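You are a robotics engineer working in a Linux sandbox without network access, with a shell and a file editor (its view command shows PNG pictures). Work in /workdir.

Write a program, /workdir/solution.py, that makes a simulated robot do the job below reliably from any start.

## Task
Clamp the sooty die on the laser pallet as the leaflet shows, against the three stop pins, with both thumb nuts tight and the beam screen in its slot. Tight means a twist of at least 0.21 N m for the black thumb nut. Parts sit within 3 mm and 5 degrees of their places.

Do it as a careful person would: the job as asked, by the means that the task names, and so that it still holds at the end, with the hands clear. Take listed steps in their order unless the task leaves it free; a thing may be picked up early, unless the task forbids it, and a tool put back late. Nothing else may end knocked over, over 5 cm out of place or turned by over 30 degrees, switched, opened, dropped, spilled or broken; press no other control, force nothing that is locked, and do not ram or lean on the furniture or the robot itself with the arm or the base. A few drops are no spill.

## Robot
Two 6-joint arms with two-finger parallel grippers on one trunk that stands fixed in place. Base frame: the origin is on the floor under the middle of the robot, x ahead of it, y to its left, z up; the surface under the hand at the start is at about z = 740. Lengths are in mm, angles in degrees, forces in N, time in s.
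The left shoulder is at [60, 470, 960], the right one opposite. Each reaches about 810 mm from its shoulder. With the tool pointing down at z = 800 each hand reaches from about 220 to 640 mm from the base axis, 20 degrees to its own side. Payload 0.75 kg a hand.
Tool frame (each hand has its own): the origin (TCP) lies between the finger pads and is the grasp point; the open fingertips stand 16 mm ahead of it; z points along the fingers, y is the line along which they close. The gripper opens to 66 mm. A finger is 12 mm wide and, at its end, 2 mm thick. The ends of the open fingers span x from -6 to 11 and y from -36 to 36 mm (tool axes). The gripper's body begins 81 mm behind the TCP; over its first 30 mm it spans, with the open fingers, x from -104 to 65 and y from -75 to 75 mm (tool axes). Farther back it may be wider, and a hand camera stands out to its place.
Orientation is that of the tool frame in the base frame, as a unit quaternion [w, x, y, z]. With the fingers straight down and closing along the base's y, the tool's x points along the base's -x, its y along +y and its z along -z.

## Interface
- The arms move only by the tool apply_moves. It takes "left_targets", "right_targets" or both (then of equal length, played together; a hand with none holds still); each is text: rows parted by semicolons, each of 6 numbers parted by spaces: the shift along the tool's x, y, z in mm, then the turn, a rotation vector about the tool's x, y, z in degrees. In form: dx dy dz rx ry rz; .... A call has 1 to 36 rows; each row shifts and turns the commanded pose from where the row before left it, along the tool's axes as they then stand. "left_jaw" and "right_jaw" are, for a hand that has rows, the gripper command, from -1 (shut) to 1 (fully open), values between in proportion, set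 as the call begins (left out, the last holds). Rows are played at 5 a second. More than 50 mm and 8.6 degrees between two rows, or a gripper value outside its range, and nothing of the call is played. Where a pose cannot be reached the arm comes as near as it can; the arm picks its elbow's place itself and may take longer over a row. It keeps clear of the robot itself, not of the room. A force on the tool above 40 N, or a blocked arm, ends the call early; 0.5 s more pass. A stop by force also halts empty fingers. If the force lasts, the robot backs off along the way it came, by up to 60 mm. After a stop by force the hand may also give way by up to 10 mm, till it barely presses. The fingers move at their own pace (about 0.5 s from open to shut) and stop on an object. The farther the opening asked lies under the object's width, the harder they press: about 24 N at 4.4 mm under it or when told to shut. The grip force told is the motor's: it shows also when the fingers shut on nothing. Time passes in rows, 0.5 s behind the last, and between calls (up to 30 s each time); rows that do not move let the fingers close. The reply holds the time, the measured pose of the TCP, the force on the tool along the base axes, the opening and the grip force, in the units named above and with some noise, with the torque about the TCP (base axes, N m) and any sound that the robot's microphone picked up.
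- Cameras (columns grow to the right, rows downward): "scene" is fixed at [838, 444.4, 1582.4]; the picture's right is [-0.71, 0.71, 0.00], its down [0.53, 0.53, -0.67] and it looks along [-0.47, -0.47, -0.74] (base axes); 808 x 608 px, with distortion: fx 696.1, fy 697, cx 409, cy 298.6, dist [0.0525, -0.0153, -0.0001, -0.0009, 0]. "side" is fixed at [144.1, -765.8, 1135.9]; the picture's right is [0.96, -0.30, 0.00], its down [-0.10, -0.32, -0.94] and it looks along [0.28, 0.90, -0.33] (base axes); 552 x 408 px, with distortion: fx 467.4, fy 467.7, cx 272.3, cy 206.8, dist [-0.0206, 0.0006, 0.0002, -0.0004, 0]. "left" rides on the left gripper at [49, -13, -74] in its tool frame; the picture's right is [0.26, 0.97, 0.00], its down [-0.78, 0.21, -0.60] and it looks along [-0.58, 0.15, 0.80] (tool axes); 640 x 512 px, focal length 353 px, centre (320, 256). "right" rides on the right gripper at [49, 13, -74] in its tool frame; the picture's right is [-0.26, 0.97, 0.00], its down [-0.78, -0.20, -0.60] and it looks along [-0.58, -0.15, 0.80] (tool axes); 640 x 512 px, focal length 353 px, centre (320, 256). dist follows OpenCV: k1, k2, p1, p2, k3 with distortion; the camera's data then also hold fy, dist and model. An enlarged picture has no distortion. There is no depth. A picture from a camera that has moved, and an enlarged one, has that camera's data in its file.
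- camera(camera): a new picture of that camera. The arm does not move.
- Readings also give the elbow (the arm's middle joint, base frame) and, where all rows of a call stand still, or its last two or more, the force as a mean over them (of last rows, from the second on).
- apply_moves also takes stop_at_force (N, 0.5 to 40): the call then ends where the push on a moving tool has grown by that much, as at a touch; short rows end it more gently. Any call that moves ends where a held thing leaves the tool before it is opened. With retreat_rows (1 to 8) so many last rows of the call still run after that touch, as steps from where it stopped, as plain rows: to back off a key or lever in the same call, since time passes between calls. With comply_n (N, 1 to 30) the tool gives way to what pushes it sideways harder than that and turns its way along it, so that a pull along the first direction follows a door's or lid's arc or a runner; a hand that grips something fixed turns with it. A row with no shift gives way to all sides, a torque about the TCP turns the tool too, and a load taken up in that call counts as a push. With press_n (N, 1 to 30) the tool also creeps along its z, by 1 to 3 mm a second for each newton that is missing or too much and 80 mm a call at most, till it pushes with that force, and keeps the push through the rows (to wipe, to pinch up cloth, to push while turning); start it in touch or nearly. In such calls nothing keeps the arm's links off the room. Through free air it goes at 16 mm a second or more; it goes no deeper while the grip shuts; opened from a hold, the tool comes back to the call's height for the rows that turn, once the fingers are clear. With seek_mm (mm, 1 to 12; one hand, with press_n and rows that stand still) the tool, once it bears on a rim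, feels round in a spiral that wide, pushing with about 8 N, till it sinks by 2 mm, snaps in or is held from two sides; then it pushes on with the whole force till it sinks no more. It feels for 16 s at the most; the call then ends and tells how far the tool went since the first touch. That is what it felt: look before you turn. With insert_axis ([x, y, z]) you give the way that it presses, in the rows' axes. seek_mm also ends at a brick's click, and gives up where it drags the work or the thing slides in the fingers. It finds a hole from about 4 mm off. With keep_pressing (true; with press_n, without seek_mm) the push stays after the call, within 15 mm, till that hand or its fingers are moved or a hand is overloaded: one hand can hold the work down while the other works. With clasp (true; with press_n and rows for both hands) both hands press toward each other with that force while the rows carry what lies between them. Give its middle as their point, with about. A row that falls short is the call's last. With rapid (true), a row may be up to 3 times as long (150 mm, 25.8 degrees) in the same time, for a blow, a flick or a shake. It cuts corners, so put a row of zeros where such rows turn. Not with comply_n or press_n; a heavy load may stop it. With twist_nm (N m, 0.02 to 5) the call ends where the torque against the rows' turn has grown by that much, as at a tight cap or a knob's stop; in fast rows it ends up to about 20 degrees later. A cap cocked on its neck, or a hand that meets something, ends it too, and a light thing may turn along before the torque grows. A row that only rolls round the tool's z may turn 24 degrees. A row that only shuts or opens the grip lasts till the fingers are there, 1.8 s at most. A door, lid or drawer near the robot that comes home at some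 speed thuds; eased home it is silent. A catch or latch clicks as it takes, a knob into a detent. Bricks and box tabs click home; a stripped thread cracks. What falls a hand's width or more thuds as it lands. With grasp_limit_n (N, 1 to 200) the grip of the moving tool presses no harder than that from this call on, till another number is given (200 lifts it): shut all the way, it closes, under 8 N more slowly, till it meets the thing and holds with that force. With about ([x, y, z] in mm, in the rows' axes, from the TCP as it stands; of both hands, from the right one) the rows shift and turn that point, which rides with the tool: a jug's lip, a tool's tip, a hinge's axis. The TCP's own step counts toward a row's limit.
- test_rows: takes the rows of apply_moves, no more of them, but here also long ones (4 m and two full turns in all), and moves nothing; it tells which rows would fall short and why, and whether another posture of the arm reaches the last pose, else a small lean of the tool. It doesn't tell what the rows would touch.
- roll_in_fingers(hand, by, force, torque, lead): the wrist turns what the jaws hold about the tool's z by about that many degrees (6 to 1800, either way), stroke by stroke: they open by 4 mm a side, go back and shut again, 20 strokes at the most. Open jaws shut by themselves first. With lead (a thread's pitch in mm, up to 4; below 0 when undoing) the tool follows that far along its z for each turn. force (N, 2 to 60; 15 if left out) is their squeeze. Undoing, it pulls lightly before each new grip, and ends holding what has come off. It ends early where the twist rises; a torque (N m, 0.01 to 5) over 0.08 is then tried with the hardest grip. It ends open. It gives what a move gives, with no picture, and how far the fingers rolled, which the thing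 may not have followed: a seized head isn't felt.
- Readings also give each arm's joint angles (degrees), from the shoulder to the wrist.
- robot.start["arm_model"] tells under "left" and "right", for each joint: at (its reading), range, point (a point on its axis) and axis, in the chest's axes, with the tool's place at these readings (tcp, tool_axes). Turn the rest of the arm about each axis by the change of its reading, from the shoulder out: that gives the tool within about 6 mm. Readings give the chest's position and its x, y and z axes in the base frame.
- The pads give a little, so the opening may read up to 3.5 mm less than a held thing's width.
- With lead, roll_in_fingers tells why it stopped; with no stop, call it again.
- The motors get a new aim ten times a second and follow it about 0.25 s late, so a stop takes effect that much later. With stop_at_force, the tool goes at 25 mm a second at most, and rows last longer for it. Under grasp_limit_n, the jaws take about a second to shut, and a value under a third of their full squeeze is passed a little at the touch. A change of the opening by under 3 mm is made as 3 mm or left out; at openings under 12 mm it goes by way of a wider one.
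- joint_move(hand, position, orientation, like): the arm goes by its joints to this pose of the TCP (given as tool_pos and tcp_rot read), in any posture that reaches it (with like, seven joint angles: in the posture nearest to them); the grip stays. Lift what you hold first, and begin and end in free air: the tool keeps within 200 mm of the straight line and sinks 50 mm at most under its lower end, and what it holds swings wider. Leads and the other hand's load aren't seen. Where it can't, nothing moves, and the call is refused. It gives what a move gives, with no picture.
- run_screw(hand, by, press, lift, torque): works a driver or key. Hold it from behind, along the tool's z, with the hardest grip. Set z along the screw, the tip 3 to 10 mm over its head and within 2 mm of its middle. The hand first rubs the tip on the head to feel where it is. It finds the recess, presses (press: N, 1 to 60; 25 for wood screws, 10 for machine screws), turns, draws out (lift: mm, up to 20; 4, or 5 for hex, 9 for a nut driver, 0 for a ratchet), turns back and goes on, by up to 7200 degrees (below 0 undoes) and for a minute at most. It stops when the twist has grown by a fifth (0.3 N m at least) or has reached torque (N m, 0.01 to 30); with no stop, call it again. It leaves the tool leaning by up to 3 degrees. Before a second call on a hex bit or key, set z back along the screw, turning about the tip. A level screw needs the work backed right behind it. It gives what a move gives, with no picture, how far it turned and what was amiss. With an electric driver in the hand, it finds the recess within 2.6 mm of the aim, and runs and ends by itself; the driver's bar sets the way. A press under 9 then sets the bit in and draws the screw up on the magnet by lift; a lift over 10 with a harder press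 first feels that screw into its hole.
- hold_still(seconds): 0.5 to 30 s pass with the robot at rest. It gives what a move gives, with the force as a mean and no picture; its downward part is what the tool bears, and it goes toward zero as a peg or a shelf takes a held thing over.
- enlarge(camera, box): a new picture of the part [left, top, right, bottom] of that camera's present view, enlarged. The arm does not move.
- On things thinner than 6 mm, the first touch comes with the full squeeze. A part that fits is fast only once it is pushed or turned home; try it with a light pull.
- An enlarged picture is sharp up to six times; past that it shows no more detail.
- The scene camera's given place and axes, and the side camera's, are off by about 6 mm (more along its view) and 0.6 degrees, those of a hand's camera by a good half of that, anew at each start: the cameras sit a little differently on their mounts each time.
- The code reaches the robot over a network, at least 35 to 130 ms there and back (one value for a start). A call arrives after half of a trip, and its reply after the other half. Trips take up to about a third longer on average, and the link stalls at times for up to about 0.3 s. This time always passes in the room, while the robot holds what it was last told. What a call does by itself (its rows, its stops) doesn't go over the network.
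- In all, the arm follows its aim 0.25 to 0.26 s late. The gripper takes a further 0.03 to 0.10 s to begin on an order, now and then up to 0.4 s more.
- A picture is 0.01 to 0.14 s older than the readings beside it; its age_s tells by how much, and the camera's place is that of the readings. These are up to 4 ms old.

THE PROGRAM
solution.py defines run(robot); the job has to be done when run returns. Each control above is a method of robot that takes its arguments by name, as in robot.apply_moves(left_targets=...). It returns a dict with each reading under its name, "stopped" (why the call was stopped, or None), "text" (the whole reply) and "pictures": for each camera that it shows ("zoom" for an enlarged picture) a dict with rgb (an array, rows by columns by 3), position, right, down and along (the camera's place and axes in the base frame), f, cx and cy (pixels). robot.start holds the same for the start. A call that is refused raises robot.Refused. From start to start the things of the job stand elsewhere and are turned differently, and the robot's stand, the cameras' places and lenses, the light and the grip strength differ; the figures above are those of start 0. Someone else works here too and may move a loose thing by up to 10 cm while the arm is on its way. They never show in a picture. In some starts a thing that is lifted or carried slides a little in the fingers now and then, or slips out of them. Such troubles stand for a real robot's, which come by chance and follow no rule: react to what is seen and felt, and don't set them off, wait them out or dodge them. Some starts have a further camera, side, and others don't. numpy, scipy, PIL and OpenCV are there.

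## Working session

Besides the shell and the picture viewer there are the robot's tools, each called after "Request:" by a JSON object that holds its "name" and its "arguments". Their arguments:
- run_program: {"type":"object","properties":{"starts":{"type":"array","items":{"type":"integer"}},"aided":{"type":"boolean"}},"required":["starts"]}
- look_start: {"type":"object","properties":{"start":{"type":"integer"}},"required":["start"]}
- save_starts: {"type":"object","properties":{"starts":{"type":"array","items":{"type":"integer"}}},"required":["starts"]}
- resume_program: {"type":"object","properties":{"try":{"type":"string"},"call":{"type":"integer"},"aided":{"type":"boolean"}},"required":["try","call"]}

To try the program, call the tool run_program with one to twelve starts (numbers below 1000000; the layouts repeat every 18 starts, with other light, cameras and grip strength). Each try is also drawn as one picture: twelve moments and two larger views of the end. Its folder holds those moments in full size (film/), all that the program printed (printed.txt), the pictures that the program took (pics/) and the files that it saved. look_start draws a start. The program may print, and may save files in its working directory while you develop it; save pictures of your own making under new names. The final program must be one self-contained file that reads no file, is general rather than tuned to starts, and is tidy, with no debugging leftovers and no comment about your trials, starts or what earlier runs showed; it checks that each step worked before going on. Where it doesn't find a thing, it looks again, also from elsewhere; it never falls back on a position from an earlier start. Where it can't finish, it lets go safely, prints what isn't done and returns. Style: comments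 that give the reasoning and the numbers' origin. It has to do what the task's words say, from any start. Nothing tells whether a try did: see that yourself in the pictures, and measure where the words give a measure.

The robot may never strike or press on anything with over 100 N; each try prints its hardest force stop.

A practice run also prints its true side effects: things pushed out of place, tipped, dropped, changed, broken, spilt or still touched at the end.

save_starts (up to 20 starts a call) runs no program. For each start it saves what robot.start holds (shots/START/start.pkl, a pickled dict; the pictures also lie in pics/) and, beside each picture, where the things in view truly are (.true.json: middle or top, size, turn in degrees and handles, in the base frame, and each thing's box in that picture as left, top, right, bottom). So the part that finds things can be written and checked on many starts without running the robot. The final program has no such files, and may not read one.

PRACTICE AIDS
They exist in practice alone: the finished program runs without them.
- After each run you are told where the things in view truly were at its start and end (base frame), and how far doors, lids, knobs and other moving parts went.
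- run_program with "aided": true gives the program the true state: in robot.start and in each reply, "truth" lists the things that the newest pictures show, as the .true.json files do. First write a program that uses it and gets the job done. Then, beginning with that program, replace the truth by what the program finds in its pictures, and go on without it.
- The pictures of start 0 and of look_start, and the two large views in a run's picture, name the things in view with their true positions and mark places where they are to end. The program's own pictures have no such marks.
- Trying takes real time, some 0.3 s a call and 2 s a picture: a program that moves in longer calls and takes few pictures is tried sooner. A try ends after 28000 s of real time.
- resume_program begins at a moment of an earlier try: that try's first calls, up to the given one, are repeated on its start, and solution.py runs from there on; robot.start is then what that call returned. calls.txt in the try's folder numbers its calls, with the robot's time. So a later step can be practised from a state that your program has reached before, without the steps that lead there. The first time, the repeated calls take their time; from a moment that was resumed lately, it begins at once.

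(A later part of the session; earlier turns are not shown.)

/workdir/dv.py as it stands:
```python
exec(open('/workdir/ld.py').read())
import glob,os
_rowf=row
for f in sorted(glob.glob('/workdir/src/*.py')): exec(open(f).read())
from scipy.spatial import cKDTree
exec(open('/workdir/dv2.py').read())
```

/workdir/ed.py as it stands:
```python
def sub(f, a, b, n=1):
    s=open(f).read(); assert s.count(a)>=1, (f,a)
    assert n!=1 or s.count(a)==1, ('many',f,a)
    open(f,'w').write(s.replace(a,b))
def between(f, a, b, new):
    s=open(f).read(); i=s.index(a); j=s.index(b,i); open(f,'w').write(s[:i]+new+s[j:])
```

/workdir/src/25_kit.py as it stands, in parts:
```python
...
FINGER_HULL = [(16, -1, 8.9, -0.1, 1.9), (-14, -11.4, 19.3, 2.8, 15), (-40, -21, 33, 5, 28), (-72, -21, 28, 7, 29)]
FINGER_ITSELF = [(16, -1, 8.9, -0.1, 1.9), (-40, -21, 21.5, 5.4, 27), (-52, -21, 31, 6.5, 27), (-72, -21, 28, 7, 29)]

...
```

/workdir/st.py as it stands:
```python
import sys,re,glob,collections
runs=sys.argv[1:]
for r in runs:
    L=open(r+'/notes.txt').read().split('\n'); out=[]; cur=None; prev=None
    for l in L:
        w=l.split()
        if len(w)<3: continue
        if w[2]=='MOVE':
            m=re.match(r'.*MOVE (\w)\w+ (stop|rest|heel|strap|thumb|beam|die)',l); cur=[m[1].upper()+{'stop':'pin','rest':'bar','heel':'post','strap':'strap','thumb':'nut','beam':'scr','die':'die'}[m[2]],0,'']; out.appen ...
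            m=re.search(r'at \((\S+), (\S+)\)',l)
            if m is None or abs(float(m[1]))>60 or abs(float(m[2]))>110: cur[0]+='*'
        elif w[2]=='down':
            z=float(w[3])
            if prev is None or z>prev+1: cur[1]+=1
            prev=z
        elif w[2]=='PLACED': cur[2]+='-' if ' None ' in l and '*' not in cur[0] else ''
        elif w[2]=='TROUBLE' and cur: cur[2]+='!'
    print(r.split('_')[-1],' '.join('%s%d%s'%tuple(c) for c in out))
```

View /workdir/pics/m.png

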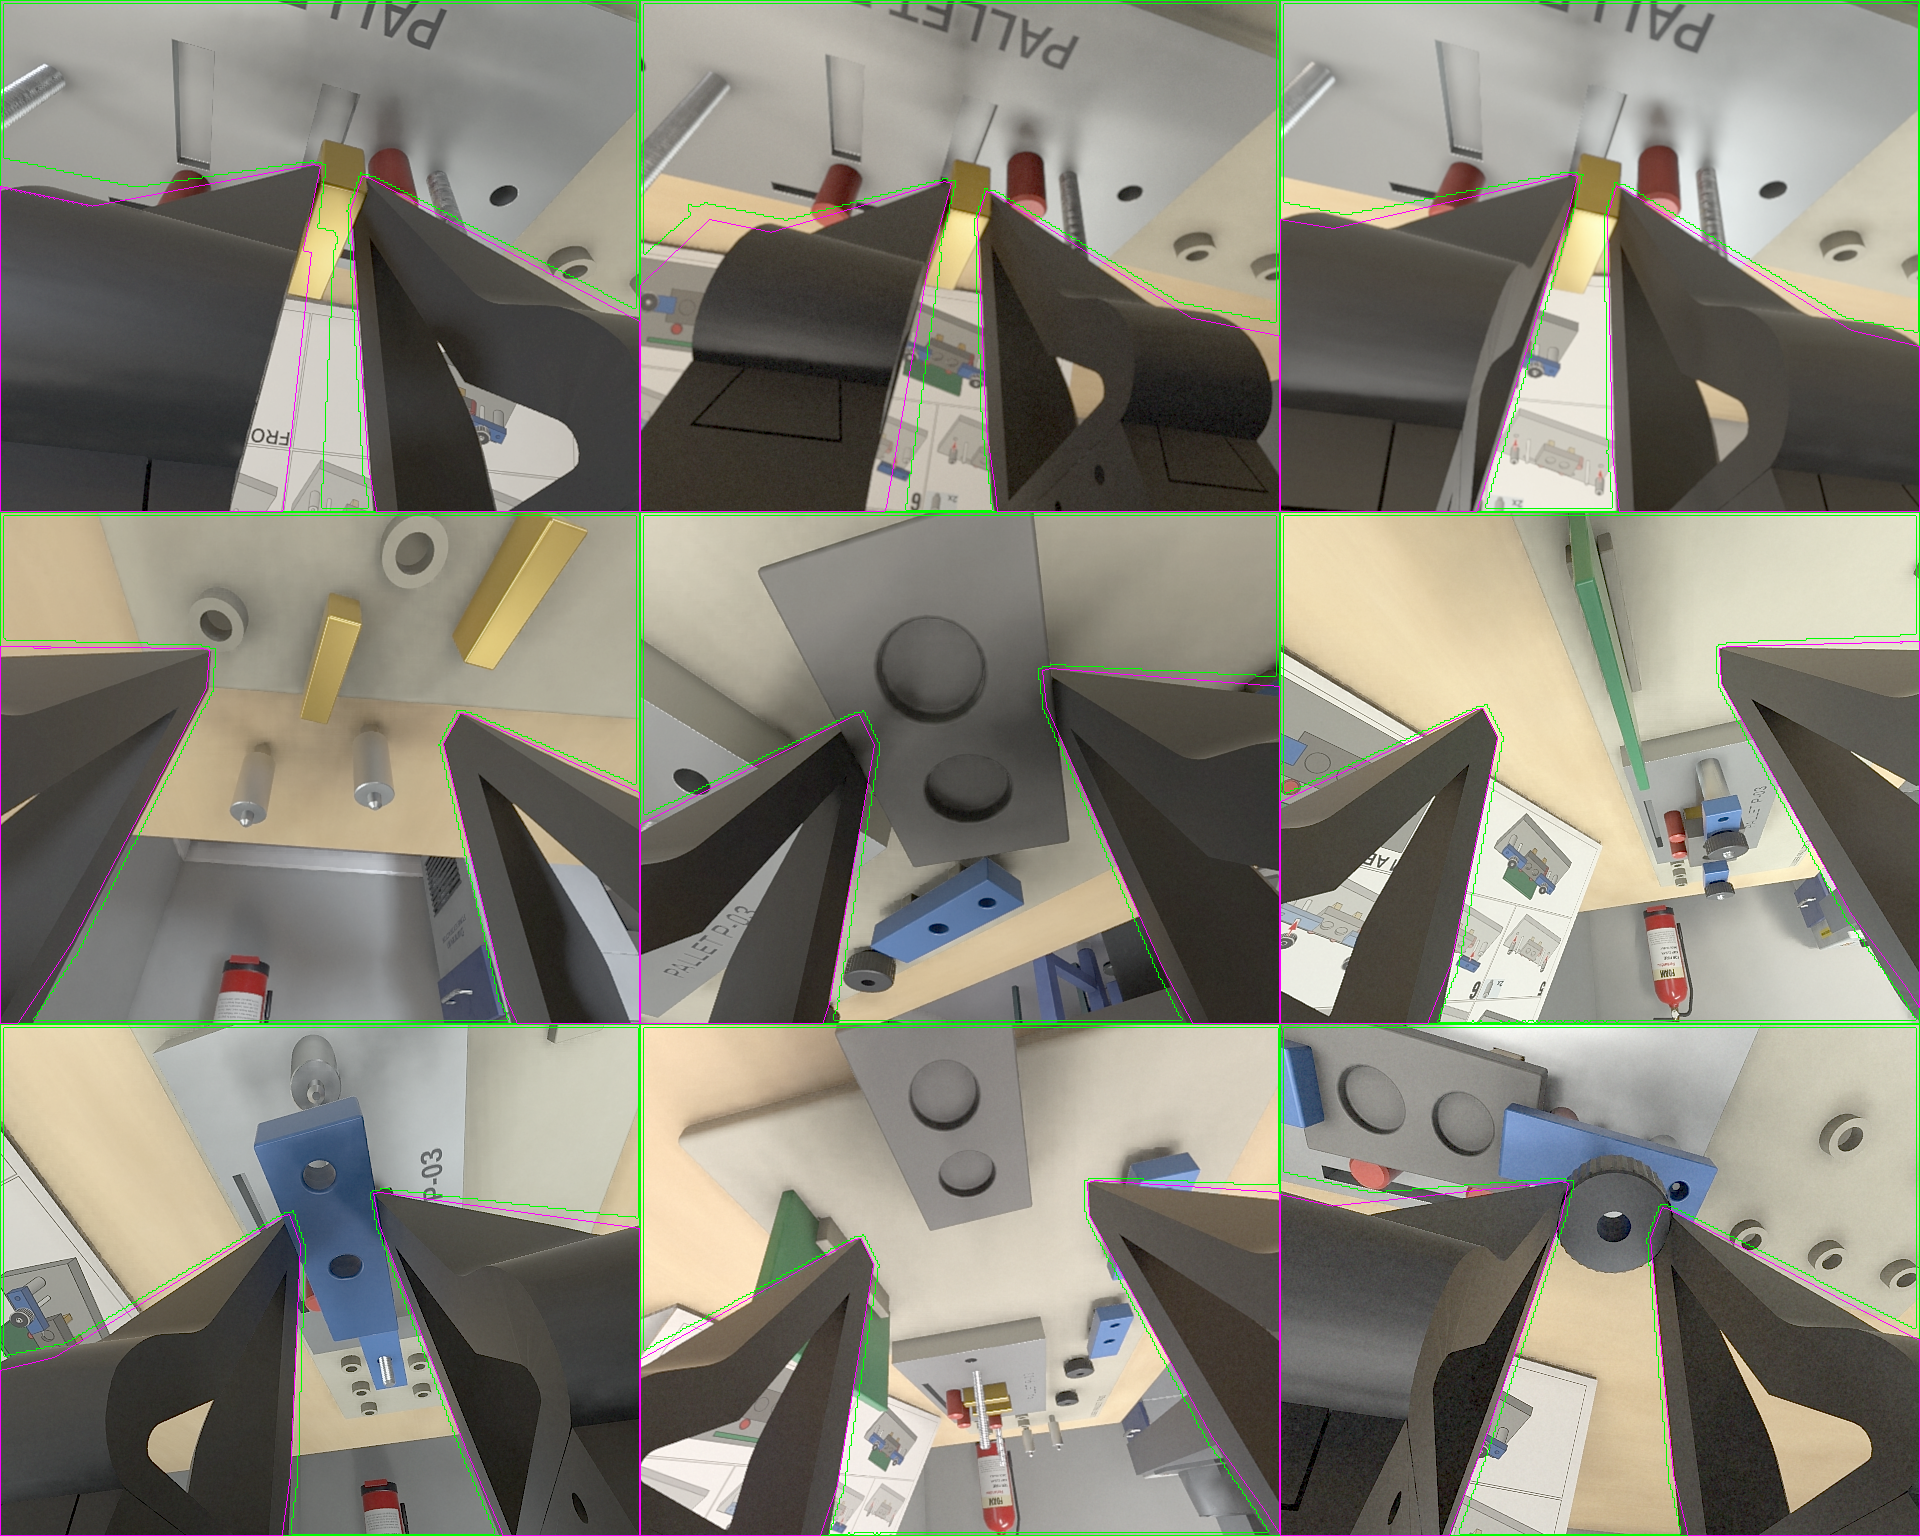

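```bash
cd /workdir && python - <<'EOF'
from ed import *
f='src/25_kit.py'
sub(f,"(-40, -21, 21.5, 5.4, 27), (-52, -21, 31, 6.5, 27), (-72, -21, 28, 7, 29)]","(-40, -21, 21.5, 6, 27), (-52, -21, 31, 7.5, 27), (-72, -21, 28, 9.6, 29)]")
EOF
for s in 46 39 43 38; do echo == $s; grep -B4 "TROUBLE the rest bar lies" runs/019_start$s/notes.txt | cut -c1-170; done; echo; grep -E "MOVE|PLACED|TROUBLE|down|measure|shut|snap" runs/019_start37/notes.txt | sed -n '/MOVE right die/,/MOVE left heel/p' | cut -c1-200 | head -120
```

```text
== 46
  846  109 fit rest bar 0.56 115 [-11.22   6.6    0.14  -0.09  -1.23  -0.15] [-85.98 305.41 -20.98]
  847  109 fit rest bar 0.49 101 [-4.7   7.2  -2.59  3.08 -2.2   0.76] [-86.54 311.94 -23.72]
  847  109 measure rest bar 0.56 115 [-11.22   6.6    0.14  -0.09  -1.23  -0.15] [-85.98 305.41 -20.98]
  847  109 snap 52 rest bar
  847  109 TROUBLE the rest bar lies otherwise than thought
--
  922  117 fit rest bar 0.64 127 [ 1.61 -1.54  0.78 -0.6  -0.46  0.74] [-84.43 307.01 -20.19]
  922  118 fit rest bar 0.79 152 [ 1.66 -1.46  4.18 -1.48  3.26  0.43] [-84.5  307.06 -16.8 ]
  922  118 measure rest bar 0.79 152 [ 1.66 -1.46  4.18 -1.48  3.26  0.43] [-84.5  307.06 -16.8 ]
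  922  118 snap 57 rest bar
  922  118 TROUBLE the rest bar lies otherwise than thought
--
  937  119 fit rest bar 0.79 165 [ 7.45  2.93 -0.02  0.19  0.04  0.72] [-87.41 314.51 -17.32]
  938  120 fit rest bar 0.80 170 [ 7.    2.97 -0.5   0.03  1.97  1.01] [-87.43 314.03 -17.77]
  938  120 measure rest bar 0.79 165 [ 7.45  2.93 -0.02  0.19  0.04  0.72] [-87.41 314.51 -17.32]
  938  120 snap 58 rest bar
  939  120 TROUBLE the rest bar lies otherwise than thought
--
  954  122 fit rest bar 0.70 133 [-6.3  -2.78 -1.13 -0.03  0.8  -0.56] [-84.55 308.18 -18.02]
  954  122 fit rest bar 0.79 157 [-6.29 -1.66 -1.09  5.91  0.82 -0.74] [-85.68 308.18 -18.  ]
  954  122 measure rest bar 0.79 157 [-6.29 -1.66 -1.09  5.91  0.82 -0.74] [-85.68 308.18 -18.  ]
  954  122 snap 59 rest bar
  955  123 TROUBLE the rest bar lies otherwise than thought
--
  969  124 fit rest bar 0.80 124 [ 4.95  2.35 -0.43 -0.3  -0.25  0.64] [-88.03 313.11 -18.61]
  969  124 fit rest bar 0.83 170 [ 4.21  1.16  7.27 -5.51 -1.98  0.4 ] [-86.22 312.92 -10.99]
  969  124 measure rest bar 0.83 170 [ 4.21  1.16  7.27 -5.51 -1.98  0.4 ] [-86.22 312.92 -10.99]
  969  124 snap 60 rest bar
  971  125 TROUBLE the rest bar lies otherwise than thought
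== 39
  774   89 fit rest bar 0.53 95 [-0.18  0.13 -1.2  -0.14  0.4  -0.08] [  0.41 -23.83   6.74]
  775   89 fit rest bar 0.90 153 [-1.49 -0.09 -3.83  0.64  1.85 -0.34] [ -0.57 -23.95   3.98]
  775   89 measure rest bar 0.90 153 [-1.49 -0.09 -3.83  0.64  1.85 -0.34] [ -0.57 -23.95   3.98]
  775   90 snap 41 rest bar
  775   90 TROUBLE the rest bar lies otherwise than thought
--
  789   91 fit rest bar 0.72 113 [ 3.98  1.18 -1.29 -0.75 -1.76  0.2 ] [  3.52 -22.74   3.1 ]
  789   91 fit rest bar 0.91 145 [ 4.45  0.09 -1.55 -7.   -4.65 -0.3 ] [  4.   -23.81   2.82]
  789   91 measure rest bar 0.91 145 [ 4.45  0.09 -1.55 -7.   -4.65 -0.3 ] [  4.   -23.81   2.82]
  789   91 snap 42 rest bar
  790   91 TROUBLE the rest bar lies otherwise than thought
== 43
  680   70 fit rest bar 0.85 157 [ 0.41 -0.4   1.18  0.3  -1.17  0.54] [-58.42 223.55 -11.3 ]
  681   70 fit rest bar 0.88 201 [-2.83 -0.68  3.48  0.18  0.4   0.85] [-57.76 220.37  -9.  ]
  681   70 measure rest bar 0.88 201 [-2.83 -0.68  3.48  0.18  0.4   0.85] [-57.76 220.37  -9.  ]
  681   70 snap 37 rest bar
  681   70 TROUBLE the rest bar lies otherwise than thought
== 38
  771   90 fit rest bar 0.92 185 [-2.06 -0.78 -0.88 -0.55  0.27  0.95] [-120.46  346.81  -26.9 ]
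  771   91 fit rest bar 0.89 236 [-4.82 -7.77 -0.02  4.76 -0.43 -4.87] [-121.44  344.09  -33.89]
  771   91 measure rest bar 0.89 236 [-4.82 -7.77 -0.02  4.76 -0.43 -4.87] [-121.44  344.09  -33.89]
  771   91 snap 49 rest bar
  771   91 TROUBLE the rest bar lies otherwise than thought

  760   82 MOVE right die 13.25 the die at (1, 1) on the pallet [ -27.44 -180.14  -11.18] [ 58.78  52.5   72.57 -48.08  64.57 113.53] [ 45.76  65.66  37.8   33.03  52.13 -61.4 ]
  772   83 measure die 0.96 312 [1.43 0.13 0.4  0.07 0.2  0.06] [ -28.72 -179.51  -10.78]
  772   83 snap 42 die
  777   84 measure die 0.77 335 [-0.17  0.21  0.18  0.17 -0.03 -0.12] [ -28.69 -179.78  -11.  ]
  777   84 snap 43 die
  781   84 shut 47.80 [-0.74 -1.83 -0.37]
  798   86 measure die 0.67 324 [-0.32 -0.83  0.1  -0.11  0.07 -0.18] [ 1.17 -0.4  56.05]
  798   86 snap 44 die
  808   86 down 11.00 [-1.95 -2.93  8.56] [ 8.4  8.3 -6.6]
  809   86 down 9.00 [-1.96 -2.83  8.66] [-1.6 -1.5 -5.4]
  810   86 down 7.00 [-1.17 -2.38  9.39] [ 2.2  3.3 -5.3]
  811   86 down 4.50 [-1.19 -1.57  8.37] [-3.2 -3.8 -2.6]
  812   86 down 4.50 [1.64 0.03 9.36] [-10.8 -11.6  -2.6]
  812   86 down 4.50 [ 1.77  0.54 10.37] [-11.9 -11.5  -2.7]
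  819   88 measure die 0.67 327 [ 0.01 -0.01  0.    0.01 -0.03  0.  ] [-0.31 -1.49 50.97]
  819   88 snap 45 die
  830   88 down 11.00 [-1.84 -1.84 14.25] [ 1.9  1.7 -5.2]
  831   88 down 9.00 [-0.89 -1.62 14.27] [ 4.9  5.  -4.1]
  831   88 down 7.00 [-1.67 -2.11  6.09] [ 3.5  2.5 -5.4]
  832   88 down 4.50 [-1.26 -1.9   6.29] [ 0.9  0.4 -3.8]
  833   88 down 4.50 [2.59 2.11 9.12] [-12.1 -11.9  -3.4]
  835   88 down 4.50 [1.44 1.62 7.63] [11.3 11.  -0.7]
  836   88 down 2.00 [1.01 0.41 5.05] [-2.1 -2.6 -4.5]
  837   88 down -0.50 [1.6  0.52 5.17] [-4.1 -4.7 -3.5]
  845   90 measure die 0.66 327 [ 0.05 -0.01 -0.03 -0.22 -2.11 -0.08] [-0.72 -1.23 47.91]
  845   90 snap 46 die
  856   90 down 11.00 [-0.79 -1.02 15.08] [-1.6 -2.1 -3.3]
  857   90 down 9.00 [-0.03 -0.95 12.76] [ 4.2  2.7 -3.8]
  857   90 down 7.00 [-1.61 -2.65  8.51] [ 4.1  3.  -3.6]
  858   90 down 4.50 [-0.08  0.09 12.18] [-12.8 -10.9  -3.4]
  867   92 measure die 0.64 319 [-0.   -0.01  0.03  0.07 -0.02 -0.01] [-1.1  -1.46 47.83]
  867   92 snap 47 die
  877   92 down 11.00 [-1.45 -2.2  11.43] [ 6.4  5.6 -5.2]
  878   92 down 9.00 [-2.05 -2.71  8.91] [ 4.9  4.5 -4.5]
  879   92 down 7.00 [-1.7  -2.28  9.04] [ 4.4  4.2 -5.1]
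  880   92 down 4.50 [-0.89 -2.28  5.74] [ 5.   5.8 -5.9]
  881   92 down 4.50 [ 1.83  0.98 11.67] [-11.4 -11.9  -3.4]
  890   94 measure die 0.64 319 [0.03 0.03 0.03 0.04 0.05 0.05] [-0.47 -1.16 52.52]
  890   94 snap 48 die
  904   94 down 11.00 [-0.33 -1.52 14.02] [-3.6 -4.3 -5.2]
  905   94 down 9.00 [-0.42 -1.51 13.93] [-1.3 -0.7 -4.4]
  906   94 down 7.00 [-2.19 -1.74  6.8 ] [ 6.8  6.3 -4.8]
  907   95 down 4.50 [-2.4  -2.23  3.81] [ 7.   7.3 -5.2]
  908   95 down 4.50 [0.96 0.78 9.06] [-11.2 -11.8  -3. ]
  909   95 down 4.50 [1.41 0.79 8.56] [4.6 5.  1.1]
  911   95 down 2.00 [2.52 1.77 8.73] [-11.7 -11.9  -3.3]
  920   96 measure die 0.64 316 [-0.02 -0.   -0.04 -0.1   0.11 -0.01] [-1.36 -0.61 50.24]
  920   96 snap 49 die
  932   97 down 11.00 [-1.37 -1.87 12.88] [-6.5 -6.4 -5.9]
  933   97 down 9.00 [-3.09 -4.58  5.  ] [ 5.8  6.5 -5.9]
  934   97 down 7.00 [-1.42 -2.03 10.79] [ 0.9  1.8 -5. ]
  935   97 down 4.50 [-3.21 -4.24  0.7 ] [ 3.5  3.2 -6.1]
  936   97 down 4.50 [2.46 1.54 9.33] [ 7.6  6.8 -0.7]
  938   97 down 4.50 [1.98 1.47 8.54] [ 6.2  6.  -3.5]
  939   97 down 2.00 [ 0.67 -1.82  1.72] [6.1 5.1 0.3]
  940   97 down -0.50 [2.73 0.14 5.17] [-11.5 -11.2  -2.9]
  944   97 TROUBLE the die at (1, 1) on the pallet does not go in
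  951  100 MOVE right die 18.13 the die at (-40, -240) on the pallet [-0.28 -3.16 45.44] [ 45.92  64.61  35.05  29.58  56.77 -57.91] [ 51.91  35.36 108.57 -74.76  31.08 113.99]
  962  100 TROUBLE the right arm was stopped: stopped in row 36 (right hand): the force on the tool passed its limit at 40 N (the readings are from after the stop); the commanded pose is now the measu
  975  103 MOVE right die 7.48 the die at (-15, -280) on the pallet [-187.82 -504.96  227.01] [  9.96 -22.45 121.96   0.15  80.69  10.05] [ 49.11  50.22  76.29 -40.37  72.52 126.33]
  987  104 measure die 0.90 439 [ -0.53   0.11  -2.97   0.14 -42.77   0.25] [ -11.38 -279.49   15.96]
  987  104 snap 50 die
  994  105 down 1.00 [1.66 1.07 2.37] [-1.7 -0.9  0.1]
  995  105 down -1.00 [1.43 1.09 1.39] [-3.9 -1.7 -0.3]
  996  105 down -3.00 [1.33 1.09 0.89] [-2.9 -2.9  3.8]
 1007  106 measure die 0.99 519 [ 0.13  2.62  1.08 -0.36  0.11 -0.05] [ -12.66 -278.8   -10.1 ]
 1007  106 snap 51 die
 1007  106 PLACED die None [-0.13 -2.62  1.08  0.36 -0.11 -0.05]
 1011  109 MOVE right die 15.66 the die at (1, 1) on the pallet [ -12.66 -278.8   -11.18] [ 49.76  51.57  74.41 -41.71  74.62 126.98] [ 45.82  66.07  36.88  32.88  52.7  -61.13]
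 1020  110 measure die 0.97 315 [-0.27 -0.04  0.5  -0.06 -0.18  0.06] [ -12.84 -278.58  -10.68]
 1020  110 snap 52 die
 1026  111 measure die 0.77 334 [ 0.12  0.04  0.14 -0.26  0.16 -0.18] [ -12.74 -278.67  -11.04]
 1026  111 snap 53 die
 1031  111 shut 48.00 [-0.43 -0.23  0.28]
 1051  113 measure die 0.68 332 [-0.58  0.67  0.35 -0.11 -0.05  0.05] [ 0.56  0.8  66.61]
 1051  113 snap 54 die
 1064  114 down 11.00 [-2.58 -3.31  8.61] [ 6.2  5.5 -4.6]
 1065  114 down 9.00 [-2.73 -3.27  7.73] [ 5.1  5.3 -4.5]
 1066  114 down 7.00 [-2.29 -3.36  5.33] [ 5.6  5.8 -4.3]
 1067  114 down 4.50 [-0.58 -1.9   3.87] [-6.1 -6.7 -2.5]
 1068  114 down 4.50 [ 1.32 -1.01  3.86] [-11.  -11.9  -3.4]
 1069  114 down 4.50 [ 1.79 -0.6   4.37] [-11.7 -11.8  -3.3]
 1071  114 down 2.00 [ 0.05 -1.12 -0.36] [-9.3 -9.2 -0.5]
 1072  114 down -0.50 [ 0.62 -0.78 -0.53] [-0.1 -0.1 -2.1]
 1074  114 down -3.00 [ 0.86 -0.36 -0.52] [-3.3 -3.4  0.3]
 1086  115 measure die 0.81 335 [-0.98 -0.08 -0.2  -0.17 -0.16 -0.1 ] [ 0.68 -0.38 24.8 ]
 1086  115 snap 55 die
 1086  115 PLACED die the die at (1, 1) on the pallet [-0.98 -0.08 -0.2  -0.17 -0.16 -0.1 ]
 1087  116 MOVE left heel post 0.00 the heel post at (0, 100) on the pallet [-50.52 276.99   6.5 ] [ 17.44  24.39 111.37  -0.95  45.13  14.93] [ 34.71  41.66  76.74  -0.3   62.59 101.79]
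```

```bash
cd /workdir && cat t54.py; python t54.py 019_start37 2>&1 | cut -c1-220 | tail -40; grep -n "" runs/019_start37/calls.txt | awk -F'[: ]' '$1>340 && $1<372' | cut -c1-200
```

```text
exec(open('dv.py').read())
import sys
run=sys.argv[1]
cps=[int(l.split()[3]) for l in open(f'runs/{run}/notes.txt') if ' CHECKPOINT ' in l]
job=job_at(run,cps[5]); site=job.site; seat=SEATS[5]
part=[p for p in site.parts if p.kind is DIE][0]; ch=GRASPS[DIE]
print('die',part.pose[:3,3],heading(part.pose[:3,0]),part.pose[2,2],'base',site.base()[:3,3],heading(site.base()[:3,0]))
print([(p.kind.name,p.pose[:3,3].round()) for p in site.parts if not p.seat])
H=site.heights(site.hands[0],part,True)
own=np.array([g.cost for g in ch])
for hand in site.hands:
    c,p=reach_costs(hand,H,DIE,part.pose,ch); o=overloads(hand,DIE,p,ch)
    print(hand.side,'take',(c+own).round(1)[:12],o.round(1)[:12])
    c,p=reach_costs(hand,H,DIE,seat.pose,ch); o=overloads(hand,DIE,p,ch)
    print(hand.side,'seat',(c+own).round(1)[:12],o.round(1)[:12])
    for k in range(6): print('   ',[ (float(room_costs(H,np.array([seat.pose@A@ch[k].tool]),48)[0].round(1)), hand.joints_for(seat.pose@A@ch[k].tool).round()) for A in DIE.turns])
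for T in resting_places(H,DIE):
    if abs(T[2,2])<0.9: continue
    out=[]
    for hand in site.hands:
        c,p=reach_costs(hand,H,DIE,T,ch); o=overloads(hand,DIE,p,ch)
        k=np.argmin(c+o); out.append((float(round(c[k],1)),float(round(o[k],1)),int(k)))
    if np.isfinite(out[0][0]+out[1][0]): print(T[:3,3].round(),round(heading(T[:3,0])),T[2,2].round(),out)
m=next_move(site,seat,0); print(m and (m.hand.side,m.part.kind.name,m.cost,str(m.seat)))
die [ -27.44 -180.14  -11.18] 148.63050061578775 0.9999999999999998 base [-475.44  -80.88 -771.87] 0.0669230166348882
[('thumb nut', array([-137.,   28.,  -12.])), ('thumb nut', array([-75., 154., -12.])), ('heel post', array([-51., 277.,   7.])), ('heel post', array([ 23., 372.,  -5.])), ('strap clamp', array([-114.,  -95.,   -6.])), (
left take [inf inf inf inf inf 3.4 inf inf inf inf inf 2.7] [1.9 1.6 1.3 1.  0.8 1.9 1.9 1.6 1.3 1.  0.8 1.8]
left seat [0.1 0.  0.1 0.4 3.5 7.1 0.4 0.4 0.4 0.8 1.3 4.7] [0.3 0.7 0.4 0.1 0.  0.  0.3 0.7 0.4 0.1 0.  0. ]
    [(0.0, array([ 40.,  49.,  62.,   8.,  63., 124.])), (0.0, array([ 46.,  67.,  27.,  -8.,  94., -47.]))]
    [(0.0, array([ 43.,  55.,  50.,  -0.,  76., 130.])), (0.0, array([ 44.,  56.,  48.,  -1.,  77., -49.]))]
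    [(0.0, array([ 46.,  64.,  32.,  -7.,  92., 133.])), (0.0, array([ 41.,  50.,  61.,   8.,  64., -55.]))]
    [(0.0, array([ 48.,  75.,  12., -14., 109., 133.])), (0.0, array([ 38.,  46.,  70.,  19.,  54., -65.]))]
    [(2.0, array([ 50.,  77.,  12., -21., 115., 133.])), (2.5, array([ 35.,  44.,  78.,  34.,  47., -80.]))]
    [(2.8, array([ 52.,  78.,  12., -28., 121., 131.])), (5.4, array([ 32.,  43.,  83.,  52.,  44., -97.]))]
right take [0.6 0.1 0.6 1.2 1.9 2.7 0.4 0.3 0.4 0.8 1.3 2.2] [0. 0. 0. 0. 0. 0. 0. 0. 0. 0. 0. 0.]
right seat [ inf  inf  inf  inf  inf 10.1  inf  inf  inf  inf  inf  9.3] [1.3 1.6 1.8 2.  2.2 2.  1.3 1.5 1.8 2.  2.2 2. ]
    [(0.0, array([ 56.,  75.,  12.,  -8., 102., -36.])), (0.0, array([ 51.,  75.,  12.,   4.,  86., 140.]))]
    [(0.0, array([ 54.,  75.,  12.,  -2.,  94., -37.])), (0.0, array([ 53.,  75.,  12.,  -2.,  94., 142.]))]
    [(0.0, array([ 52.,  75.,  12.,   4.,  86., -39.])), (0.0, array([ 55.,  75.,  12.,  -8., 102., 143.]))]
    [(0.0, array([ 50.,  76.,  12.,  11.,  78., -42.])), (0.0, array([ 57.,  76.,  12., -14., 110., 144.]))]
    [(2.0, array([ 48.,  77.,  12.,  19.,  70., -47.])), (2.5, array([ 58.,  77.,  12., -20., 117., 143.]))]
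    [(2.8, array([ 46.,  66.,  37.,  33.,  52., -61.])), (5.4, array([ 59.,  79.,  12., -26., 124., 141.]))]
[-124.  100.  -11.] 60 1.0 [(0.0, 0.0, 7), (3.8, 2.0, 18)]
[-201.    0.  -23.] 90 1.0 [(10.0, 0.0, 7), (10.5, 0.4, 9)]
[-201.   80.  -23.] 90 1.0 [(10.0, 0.0, 7), (11.4, 1.6, 10)]
[-201.  -80.  -23.] 90 1.0 [(10.0, 0.0, 7), (10.0, 0.0, 7)]
[-124.  100.  -11.] 90 1.0 [(0.0, 0.0, 7), (8.2, 2.0, 19)]
[ -40. -190.  -11.] 120 1.0 [(3.9, 1.7, 11), (0.0, 0.0, 7)]
[ -40. -180.  -11.] 150 1.0 [(2.0, 1.7, 11), (0.0, 0.0, 7)]
[-124.  100.  -11.] 60 -1.0 [(5.3, 0.0, 12), (8.4, 1.9, 12)]
[-124.  100.  -11.] 90 -1.0 [(3.7, 0.0, 12), (8.2, 2.0, 12)]
('right', 'die', np.float64(13.24962700340519), 'the die at (1, 1) on the pallet')
341:341 577.1 s apply_moves
342:342 577.2 s camera
343:343 577.5 s enlarge
344:344 580.9 s apply_moves
345:345 582.5 s apply_moves
346:346 584.1 s apply_moves
347:347 585.8 s apply_moves
348:348 587.2 s apply_moves
349:349 588.9 s apply_moves
350:350 589.9 s apply_moves
351:351 590.9 s apply_moves
352:352 592.0 s apply_moves
353:353 593.0 s apply_moves
354:354 594.2 s apply_moves
355:355 595.1 s apply_moves
356:356 596.1 s apply_moves
357:357 597.1 s apply_moves
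358:358 598.8 s apply_moves
359:359 600.2 s apply_moves
360:360 601.2 s apply_moves
361:361 602.2 s apply_moves
362:362 603.2 s apply_moves
363:363 604.2 s apply_moves
364:364 615.0 s apply_moves
365:365 616.0 s apply_moves
366:366 617.0 s apply_moves
367:367 619.0 s apply_moves
368:368 621.5 s joint_move
369:369 622.6 s apply_moves
370:370 623.6 s apply_moves
371:371 632.6 s apply_moves
```

```bash
cd /workdir && grep -hE "MOVE (left|right) die" runs/01[689]_start*/notes.txt | grep "(1, 1)" | awk '{print}' | sed -E 's/.*MOVE (left|right) die ([0-9.]+).*\] \[(.*)\]$/\1 \2 \3/' | sort -k4 -n | tail -22; for r in runs/01[89]_start*; do python st.py $r | grep -oE "^start[0-9]+|[LR]die[^ ]*" | tr '\n' ' '; grep -hE "MOVE (left|right) die" $r/notes.txt | grep "(1, 1)" | sed -E 's/.*MOVE (left|right) die ([0-9.]+).*\] \[(.*)\]$/\2 \3/' | awk '{printf "(%s q2=%.0f q3=%.0f) ",$1,$3,$4}'; echo; done
```

```text
left 2.98  40.09  49.99  59.75   8.31  65.52 -54.26
left 3.02  41.83  50.45  59.12   4.53  65.52 -54.41
right 2.26  48.81  54.17  53.27  17.13  58.83 -46.41
right 2.29  49.73  54.19  53.09  15.27  57.94 -46.28
right 3.54  43.63  54.21  53.47  14.08  58.99 -51.82
right 2.28  49.    54.26  53.    16.81  58.75 -45.84
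left 0.80  42.25  54.51  50.5    0.92  76.2  131.46
right 6.10  43.72  54.54  53.25  14.06  58.89 -51.77
right 6.25  43.71  54.58  53.15  14.07  58.97 -51.8 
right 6.25  43.71  54.66  53.02  14.05  59.03 -51.78
left 0.86  42.09  54.93  49.7    1.23  76.82 131.54
left 3.27  34.77  56.55  48.64  16.16  67.09 -61.54
left 2.48  34.72  56.81  48.15  16.17  67.36 -61.53
left 2.03  43.47  56.9   46.32   8.22  70.68 133.51
right 5.87  48.95  57.13  49.57  29.32  51.06 -48.55
right 6.57  51.57  60.14  44.54  20.41  53.98 -47.71
right 6.49  43.11  60.2   44.42  25.74  58.73 -56.84
left 4.81  35.41  60.4   43.76  27.82  62.97 -65.77
left 11.07  35.38  60.52  43.58  27.89  63.05 -65.77
right 13.25  45.76  65.66  37.8   33.03  52.13 -61.4 
right 14.18  45.85  66.02  36.98  32.61  52.57 -60.92
right 15.66  45.82  66.07  36.88  32.88  52.7  -61.13
start19 Rdie1 (14.18 q2=66 q3=37) 
start21 Rdie*0! Rdie*1 Ldie1 (0.91 q2=46 q3=67) 
start22 Rdie*1 Ldie1 (0.86 q2=55 q3=50) 
start24 Rdie*1 Ldie1 (3.02 q2=50 q3=59) 
start26 Rdie*1 Ldie1 (4.42 q2=32 q3=99) 
start27 Rdie1 (2.26 q2=54 q3=53) 
start29 Rdie1- Ldie1 (6.49 q2=60 q3=44) (4.65 q2=48 q3=70) 
start30 
start31 Rdie*1 Rdie1 (6.57 q2=60 q3=45) 
start32 Rdie*1 Ldie1 (4.55 q2=33 q3=99) 
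start33 Rdie*1 Ldie0! Ldie1 (2.48 q2=57 q3=48) (3.27 q2=57 q3=49) 
start35 Rdie1 (1.22 q2=41 q3=80) 
start36 Rdie1- Ldie1- Ldie1 (2.29 q2=54 q3=53) (0.89 q2=44 q3=74) (0.96 q2=44 q3=74) 
start37 Rdie6! Rdie*0! Rdie*1 Rdie1 (13.25 q2=66 q3=38) (15.66 q2=66 q3=37) 
start38 Rdie1- Rdie1- Rdie1- Rdie1 (3.54 q2=54 q3=53) (6.10 q2=55 q3=53) (6.25 q2=55 q3=53) (6.25 q2=55 q3=53) 
start39 Rdie*1 Ldie1 (0.09 q2=45 q3=68) 
start40 Rdie*1 Ldie1 (0.80 q2=55 q3=50) 
start41 Rdie*1 Rdie1 (5.87 q2=57 q3=50) 
start42 
start43 Rdie*1 Ldie1 (2.03 q2=57 q3=46) 
start44 Rdie*1 Ldie1- Ldie1 (4.44 q2=32 q3=99) (0.00 q2=39 q3=81) 
start45 Rdie1 (2.28 q2=54 q3=53) 
start46 Rdie*1 Ldie1 (2.98 q2=50 q3=60) 
start48 Rdie*1 Ldie1- Ldie1 (4.81 q2=60 q3=44) (11.07 q2=61 q3=44) 
```

```bash
cd /workdir && grep -h "PLACED die" runs/019_start*/notes.txt | grep -v "PLACED die the" | cut -c1-100; echo; for s in 36 38 44 48; do echo == $s; grep -E "MOVE .* die|PLACED die|down|measure die" runs/019_start$s/notes.txt | sed -n '/MOVE .* die .*(1, 1)/,/PLACED die the/p' | grep -vE "down (11|9|7)\.00" | cut -c1-120; done | head -120; sed -n '/MOVE right die 18.13/,+6p' runs/019_start37/notes.txt | cut -c1-250
```

```text
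  781   84 PLACED die None [ 1.09 -1.54 -0.07  0.24 -0.08 -0.15]
  844   89 PLACED die None [-0.24 -1.91  0.01 -0.12  0.08 -0.23]
 1007  106 PLACED die None [-0.13 -2.62  1.08  0.36 -0.11 -0.05]
 1092  133 PLACED die None [-0.84 -1.74  0.15 -0.05 -0.07 -0.2 ]
 1156  140 PLACED die None [ 0.86 -2.03  0.28  0.08 -0.06 -0.16]
 1220  146 PLACED die None [ 0.29 -2.06  0.26 -0.   -0.08  0.14]
  889  102 PLACED die None [0.12 0.98 1.09 0.32 0.21 0.31]
  858   95 PLACED die None [-1.01  1.13 -0.4  -0.06 -0.68  0.19]
  805   84 PLACED die None [ 1.   -0.46  0.75 -0.   -0.19  0.22]
  799   82 PLACED die None [ 0.6  -0.59  1.26  0.26  0.11  0.14]
  765   79 PLACED die None [ 0.08  0.26  0.71 -0.28 -0.13 -0.27]
  831   84 PLACED die None [-1.41 -1.33  0.12 -0.    0.04  0.02]
 1113  142 PLACED die None [ 1.58 -2.56  0.31  0.08 -0.11 -0.04]
  856   95 PLACED die None [ 1.26 -0.02  0.85  0.12  0.14  0.03]
  930  101 PLACED die None [ 1.97  0.21  0.08 -0.21  0.1   0.57]

== 36
  720   79 MOVE right die 2.29 the die at (1, 1) on the pallet [ -24.57 -184.46  -11.18] [ 37.9   31.29 107.16  26.08  2
  731   80 measure die 0.96 408 [-0.35  0.71  0.57 -0.36 -0.14  0.05] [ -25.35 -184.6   -10.61]
  737   81 measure die 0.78 388 [ 0.28 -0.14  0.63 -0.35 -0.27 -0.05] [ -25.14 -184.37  -10.55]
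  750   83 measure die 0.72 372 [ 0.19  0.61 -0.07 -0.44 -0.37  0.21] [ 3.09  0.74 56.23]
  763   83 down 4.50 [-2.25 -2.13  3.12] [ 2.7  2.4 -3.1]
  764   83 down 4.50 [0.66 0.51 6.49] [ -8.5 -10.1  -4.3]
  766   83 down 4.50 [0.82 0.09 3.7 ] [ 2.9  5.2 -4.9]
  768   83 down 2.00 [ 0.   -0.17  3.99] [-6.8 -7.4 -4. ]
  769   83 down -0.50 [ 0.26  0.32 -0.39] [-6.7 -7.5 -1.9]
  771   83 down -3.00 [1.3  1.51 0.9 ] [-7.7 -8.6 -4.3]
  781   84 measure die 0.93 397 [ 1.09 -1.54 -0.07  0.24 -0.08 -0.15] [ 2.14  1.69 24.93]
  781   84 PLACED die None [ 1.09 -1.54 -0.07  0.24 -0.08 -0.15]
  782   84 MOVE left die 0.89 the die at (1, 1) on the pallet [ 2.14  1.69 24.93] [ 45.01  43.96  73.69  19.56  48.21 -5
  794   85 measure die 0.93 393 [ 0.8  -0.    0.33 -0.14  0.09  0.01] [ 2.15  2.49 25.26]
  802   87 measure die 0.76 390 [-0.85  0.12 -0.26 -0.56  0.22  0.05] [ 2.03  1.64 25.01]
  813   88 measure die 0.73 393 [ 0.31  0.1   0.15  0.36  0.02 -0.1 ] [ 4.65 -0.23 55.99]
  827   88 down 4.50 [-1.8  -1.47  5.76] [-7.5  7.3 -3.9]
  828   88 down 4.50 [-0.14 -0.29  5.45] [-2.1  3.  -3.6]
  829   88 down 4.50 [0.08 0.04 5.15] [-3.2  2.3 -2.8]
  830   88 down 2.00 [ 0.37 -0.06  4.05] [-1.5  1.8 -2.7]
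  832   88 down -0.50 [0.17 0.43 0.06] [-1.2  1.4 -1.6]
  833   88 down -3.00 [ 1.24 -1.21  0.14] [-5.6  4.9 -1.3]
  844   89 measure die 0.92 394 [ 0.24  1.91  0.01  0.12 -0.08 -0.23] [ 2.51  0.36 25.01]
  844   89 PLACED die None [-0.24 -1.91  0.01 -0.12  0.08 -0.23]
  845   90 MOVE left die 0.96 the die at (1, 1) on the pallet [ 2.51  0.36 25.01] [ 45.07  44.3   73.02  19.47  48.57 -5
  850   90 measure die 0.92 393 [ 0.02 -0.05  0.16  0.13 -0.08  0.  ] [ 2.46  0.34 25.16]
  856   92 measure die 0.73 382 [ 0.56  0.2  -0.26  0.52 -0.24  0.05] [ 2.66 -0.22 24.9 ]
  869   94 measure die 0.77 424 [ 0.7  -0.42  0.1   0.39 -0.11 -0.01] [ 2.42  2.3  53.  ]
  882   95 down 4.50 [-0.68 -2.2   6.96] [ 3.8 -3.7 -3.9]
  883   95 down 4.50 [ 0.46 -0.23  5.96] [ 3.6 -4.8 -3.7]
  884   95 down 4.50 [0.23 0.4  5.17] [ 3.7 -3.6 -4.1]
  886   95 down 2.00 [0.08 0.46 1.25] [-0.4  0.4 -5.6]
  887   95 down -0.50 [ 0.32 -0.74  0.13] [ 4.6 -5.  -0.5]
  888   95 down -3.00 [ 0.55 -1.02 -0.08] [ 0.5 -1.   2.3]
  900   96 measure die 0.84 383 [ 0.39  1.48 -0.01  0.41 -0.06 -0.14] [ 2.08  0.21 24.99]
  900   96 PLACED die the die at (1, 1) on the pallet [-0.39 -1.48 -0.01 -0.41  0.06 -0.14]
== 38
 1023  127 MOVE right die 3.54 the die at (1, 1) on the pallet [ -34.24 -249.65  -11.18] [ 30.55  26.07 118.13 -15.71  1
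 1032  129 measure die 0.99 423 [-1.44  0.7   0.75 -0.14  0.05 -0.1 ] [ -35.83 -249.47  -10.43]
 1039  130 measure die 0.76 393 [ 0.66 -0.22  0.5  -0.38  0.14  0.01] [ -35.13 -249.46  -10.68]
 1057  132 measure die 0.67 345 [-0.23 -0.92 -0.04 -0.57  0.09 -0.13] [ 5.79  0.36 57.86]
 1073  132 down 4.50 [-1.82 -2.65  3.69] [-9.8 -8.6 -3.8]
 1074  132 down 4.50 [ 0.8  -0.23  6.  ] [-11.2  -9.8  -4.7]
 1076  132 down 4.50 [ 0.86 -0.59  4.98] [ 4.6  5.6 -4.3]
 1078  132 down 2.00 [ 0.16 -1.7   0.04] [ 5.2  4.5 -2.5]
 1079  132 down -0.50 [ 1.08 -0.68  1.34] [-11.4  -9.8  -4.8]
 1081  132 down -3.00 [ 0.69 -0.58 -0.16] [-2.  -1.4  1.8]
 1092  133 measure die 0.86 391 [-0.84 -1.74  0.15 -0.05 -0.07 -0.2 ] [ 2.34 -0.24 25.15]
 1092  133 PLACED die None [-0.84 -1.74  0.15 -0.05 -0.07 -0.2 ]
 1092  134 MOVE right die 6.10 the die at (1, 1) on the pallet [ 2.34 -0.24 25.15] [ 43.55  54.67  52.96  14.03  59.03 -
 1103  135 measure die 0.93 393 [-0.13  0.1   0.14  0.02 -0.06 -0.05] [ 2.24 -0.37 25.29]
 1111  136 measure die 0.70 372 [ 0.59 -0.14 -0.49 -0.31 -0.08  0.02] [ 2.38  0.22 24.8 ]
 1124  138 measure die 0.66 351 [ 0.21  0.87 -0.07 -0.39 -0.03 -0.12] [ 1.76 -0.87 52.14]
 1138  139 down 4.50 [-1.94 -1.61  7.37] [ 4.6  4.9 -4.3]
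 1139  139 down 4.50 [ 0.19 -0.54  5.2 ] [ 5.8  5.7 -5.3]
 1140  139 down 4.50 [ 0.09 -0.64  5.  ] [ 5.4  6.  -4.3]
 1141  139 down 2.00 [-0.01 -1.19  1.15] [ 1.1  1.9 -2.1]
 1143  139 down -0.50 [0.76 0.58 0.2 ] [-11.8  -9.5  -4.1]
 1144  139 down -3.00 [ 1.12  1.05 -0.29] [4.8 3.7 6.6]
 1156  140 measure die 0.91 393 [ 0.86 -2.03  0.28  0.08 -0.06 -0.16] [ 2.63  1.46 25.28]
 1156  140 PLACED die None [ 0.86 -2.03  0.28  0.08 -0.06 -0.16]
 1156  140 MOVE right die 6.25 the die at (1, 1) on the pallet [ 2.63  1.46 25.28] [ 43.64  55.08  52.11  13.96  59.47 -
 1164  142 measure die 0.94 400 [ 0.09  0.05 -0.14  0.05 -0.04 -0.01] [ 2.58  1.55 25.14]
 1173  143 measure die 0.70 372 [ 0.24  0.   -0.11 -0.21 -0.03  0.03] [ 2.57  1.79 25.03]
 1184  145 measure die 0.71 374 [ 0.08  0.88 -0.3  -0.3   0.04 -0.22] [ 2.56  0.57 56.46]
 1201  145 down 4.50 [-1.09 -1.62  8.04] [ 4.9  3.8 -4.9]
 1202  145 down 4.50 [0.63 0.13 6.2 ] [ 4.8  5.4 -4.7]
 1204  145 down 4.50 [0.48 0.05 5.92] [ 2.5  2.7 -5.2]
 1205  145 down 2.00 [0.87 0.35 5.69] [ 4.2  4.5 -4.7]
 1206  145 down -0.50 [ 0.67 -0.51  0.87] [ 5.1  4.8 -3.8]
 1208  145 down -3.00 [ 0.87  0.19 -0.16] [1.1 0.9 3. ]
 1220  146 measure die 0.89 392 [ 0.29 -2.06  0.26 -0.   -0.08  0.14] [ 2.66  0.89 25.26]
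 1220  146 PLACED die None [ 0.29 -2.06  0.26 -0.   -0.08  0.14]
 1221  147 MOVE right die 6.25 the die at (1, 1) on the pallet [ 2.66  0.89 25.26] [ 43.58  55.13  52.03  14.03  59.6  -
 1227  148 measure die 0.95 402 [-0.18  0.11  0.    0.09 -0.04 -0.04] [ 2.56  0.72 25.26]
 1235  149 measure die 0.69 368 [ 0.59 -0.15 -0.38 -0.24 -0.   -0.01] [ 2.7   1.3  24.88]
 1246  151 measure die 0.67 359 [-0.06  1.46  0.05 -0.26  0.06 -0.06] [ 2.16  0.31 53.98]
 1258  151 down 4.50 [-1.7  -2.42  5.54] [ 6.1  4.7 -4.3]
 1259  151 down 4.50 [-1.62 -1.84  2.12] [ 2.9  2.3 -5.1]
 1260  151 down 4.50 [-0.23 -0.35  3.94] [-5.5 -5.5 -6. ]
 1261  151 down 2.00 [ 0.4  -0.92  1.47] [ 5.4  5.5 -5.1]
 1263  151 down -0.50 [ 0.38 -0.26 -0.28] [8.5 6.8 1.6]
 1264  151 down -3.00 [ 0.66 -0.1  -0.42] [4.3 3.4 5.6]
 1274  152 measure die 0.92 394 [-0.19 -1.78  0.17  0.16 -0.06  0.15] [ 2.38  0.41 25.17]
 1274  152 PLACED die the die at (1, 1) on the pallet [-0.19 -1.78  0.17  0.16 -0.06  0.15]
== 44
  765   79 MOVE left die 4.44 the die at (1, 1) on the pallet [ -40.2  -180.19  -11.18] [ 62.92  50.21  71.31 -26.53  36
  778   80 measure die 0.99 390 [ 0.95  0.05  0.59 -0.04  0.02 -0.09] [ -41.04 -179.75  -10.59]
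  783   81 measure die 0.75 381 [-0.77 -0.33  0.42  0.22 -0.19  0.07] [ -40.21 -179.86  -10.76]
  800   83 measure die 0.78 412 [-0.54  0.42 -0.46 -0.16  0.3  -0.33] [ 0.77 -0.15 52.75]
  814   83 down 4.50 [-1.43 -1.24  4.87] [-4.2  2.2 -1.7]
  815   83 down 4.50 [-0.   -1.4   4.46] [-6.3  2.8 -3.9]
  816   83 down 4.50 [-0.15  0.54  3.37] [ 7.  -4.4 -8. ]
  818   83 down 2.00 [-0.22  0.67  2.78] [ 0.4  0.7 -2.6]
  819   83 down -0.50 [-1.07  0.54 -0.43] [-3.7  3.1 -1.9]
  821   83 down -3.00 [ 1.22 -1.66 -0.01] [-3.6  2.4 -0.4]
  831   84 measure die 0.95 381 [ 1.41  1.33  0.12  0.   -0.04  0.02] [ 1.93 -0.81 25.12]
  831   84 PLACED die None [-1.41 -1.33  0.12 -0.    0.04  0.02]
  831   84 MOVE left die 0.00 the die at (1, 1) on the pallet [ 1.93 -0.81 25.12] [ 42.85  40.43  77.62   1.2   62.35 -4
  838   85 measure die 0.92 466 [-0.07 -0.01  0.58 -0.4  -0.14  0.  ] [ 1.92 -0.74 25.71]
  848   88 measure die 0.90 454 [ 0.18  0.14 -0.63 -0.18 -0.1   0.  ] [ 2.06 -0.92 25.07]
  868   89 measure die 0.85 421 [-0.6  -0.08 -0.36 -0.27 -0.25  0.25] [ 2.1  -2.55 55.91]
  875   89 down 4.50 [-1.27 -2.42  5.42] [-4.7  5.4 -2.7]
  876   89 down 4.50 [ 0.04 -0.91  5.34] [-0.2  0.4 -3.2]
  879   89 down 4.50 [ 0.04 -0.81  5.24] [-3.8  3.9 -4.2]
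  881   89 down 2.00 [-0.2  -0.95  1.13] [-5.5  2.4 -4.2]
  882   89 down -0.50 [ 0.6  -0.24 -0.06] [ 2.3 -2.5  3.8]
  883   89 down -3.00 [ 0.63 -0.47 -0.15] [-0.7  0.8  6.3]
  895   91 measure die 0.98 483 [-0.28  0.11  0.45  0.35  0.   -0.02] [ 0.49  0.32 25.45]
  895   91 PLACED die the die at (1, 1) on the pallet [-0.28  0.11  0.45  0.35  0.   -0.02]
== 48
  856   96 MOVE left die 4.81 the die at (1, 1) on the pallet [-200.98  -58.74  -23.18] [ 55.49  44.75  86.21  35.98  30
  869   97 measure die 0.90 340 [ 0.62 -0.03  0.38 -0.03  0.15 -0.25] [-200.95  -58.12  -22.8 ]
  876   98 measure die 0.58 307 [-0.63  0.1   0.13  0.31 -0.03  0.19] [-201.05  -58.75  -23.05]
  891  100 measure die 0.68 352 [ 0.06  0.45 -0.46 -0.22  0.25 -0.07] [ 2.39  1.05 57.03]
  907  100 down 4.50 [-0.39 -0.99  5.18] [-4.2  3.2 -3.1]
  908  100 down 4.50 [ 1.72 -0.19  5.87] [-12.9   7.7  -3.6]
  910  100 down 4.50 [0.27 1.08 3.82] [ 4.3 -2.4 -6.4]
  912  100 down 2.00 [2.08 0.13 4.09] [-3.2  1.9 -2.8]
  951  100 MOVE right die 18.13 the die at (-40, -240) on the pallet [-0.28 -3.16 45.44] [ 45.92  64.61  35.05  29.58  56.77 -57.91] [ 51.91  35.36 108.57 -74.76  31.08 113.99]
  962  100 TROUBLE the right arm was stopped: stopped in row 36 (right hand): the force on the tool passed its limit at 40 N (the readings are from after the stop); the commanded pose is now the measured one
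  975  103 MOVE right die 7.48 the die at (-15, -280) on the pallet [-187.82 -504.96  227.01] [  9.96 -22.45 121.96   0.15  80.69  10.05] [ 49.11  50.22  76.29 -40.37  72.52 126.33]
  984  103 calibrate right 0.99 76 [-0.11 -0.69 -1.04  0.16  0.1   0.12] [3.45 6.12 2.69 0.88 0.16 1.13]
  987  104 fit die 0.20 96 [ 0.13 -0.02  0.19  3.16 -0.12  4.49] [ -11.17 -280.14   19.11]
  987  104 fit die 0.22 105 [ 1.02 -0.03  0.96  3.26 -1.8   4.37] [ -10.72 -280.92   19.88]
  987  104 fit die 0.90 439 [ -0.53   0.11  -2.97   0.14 -42.77   0.25] [ -11.38 -279.49   15.96]
```

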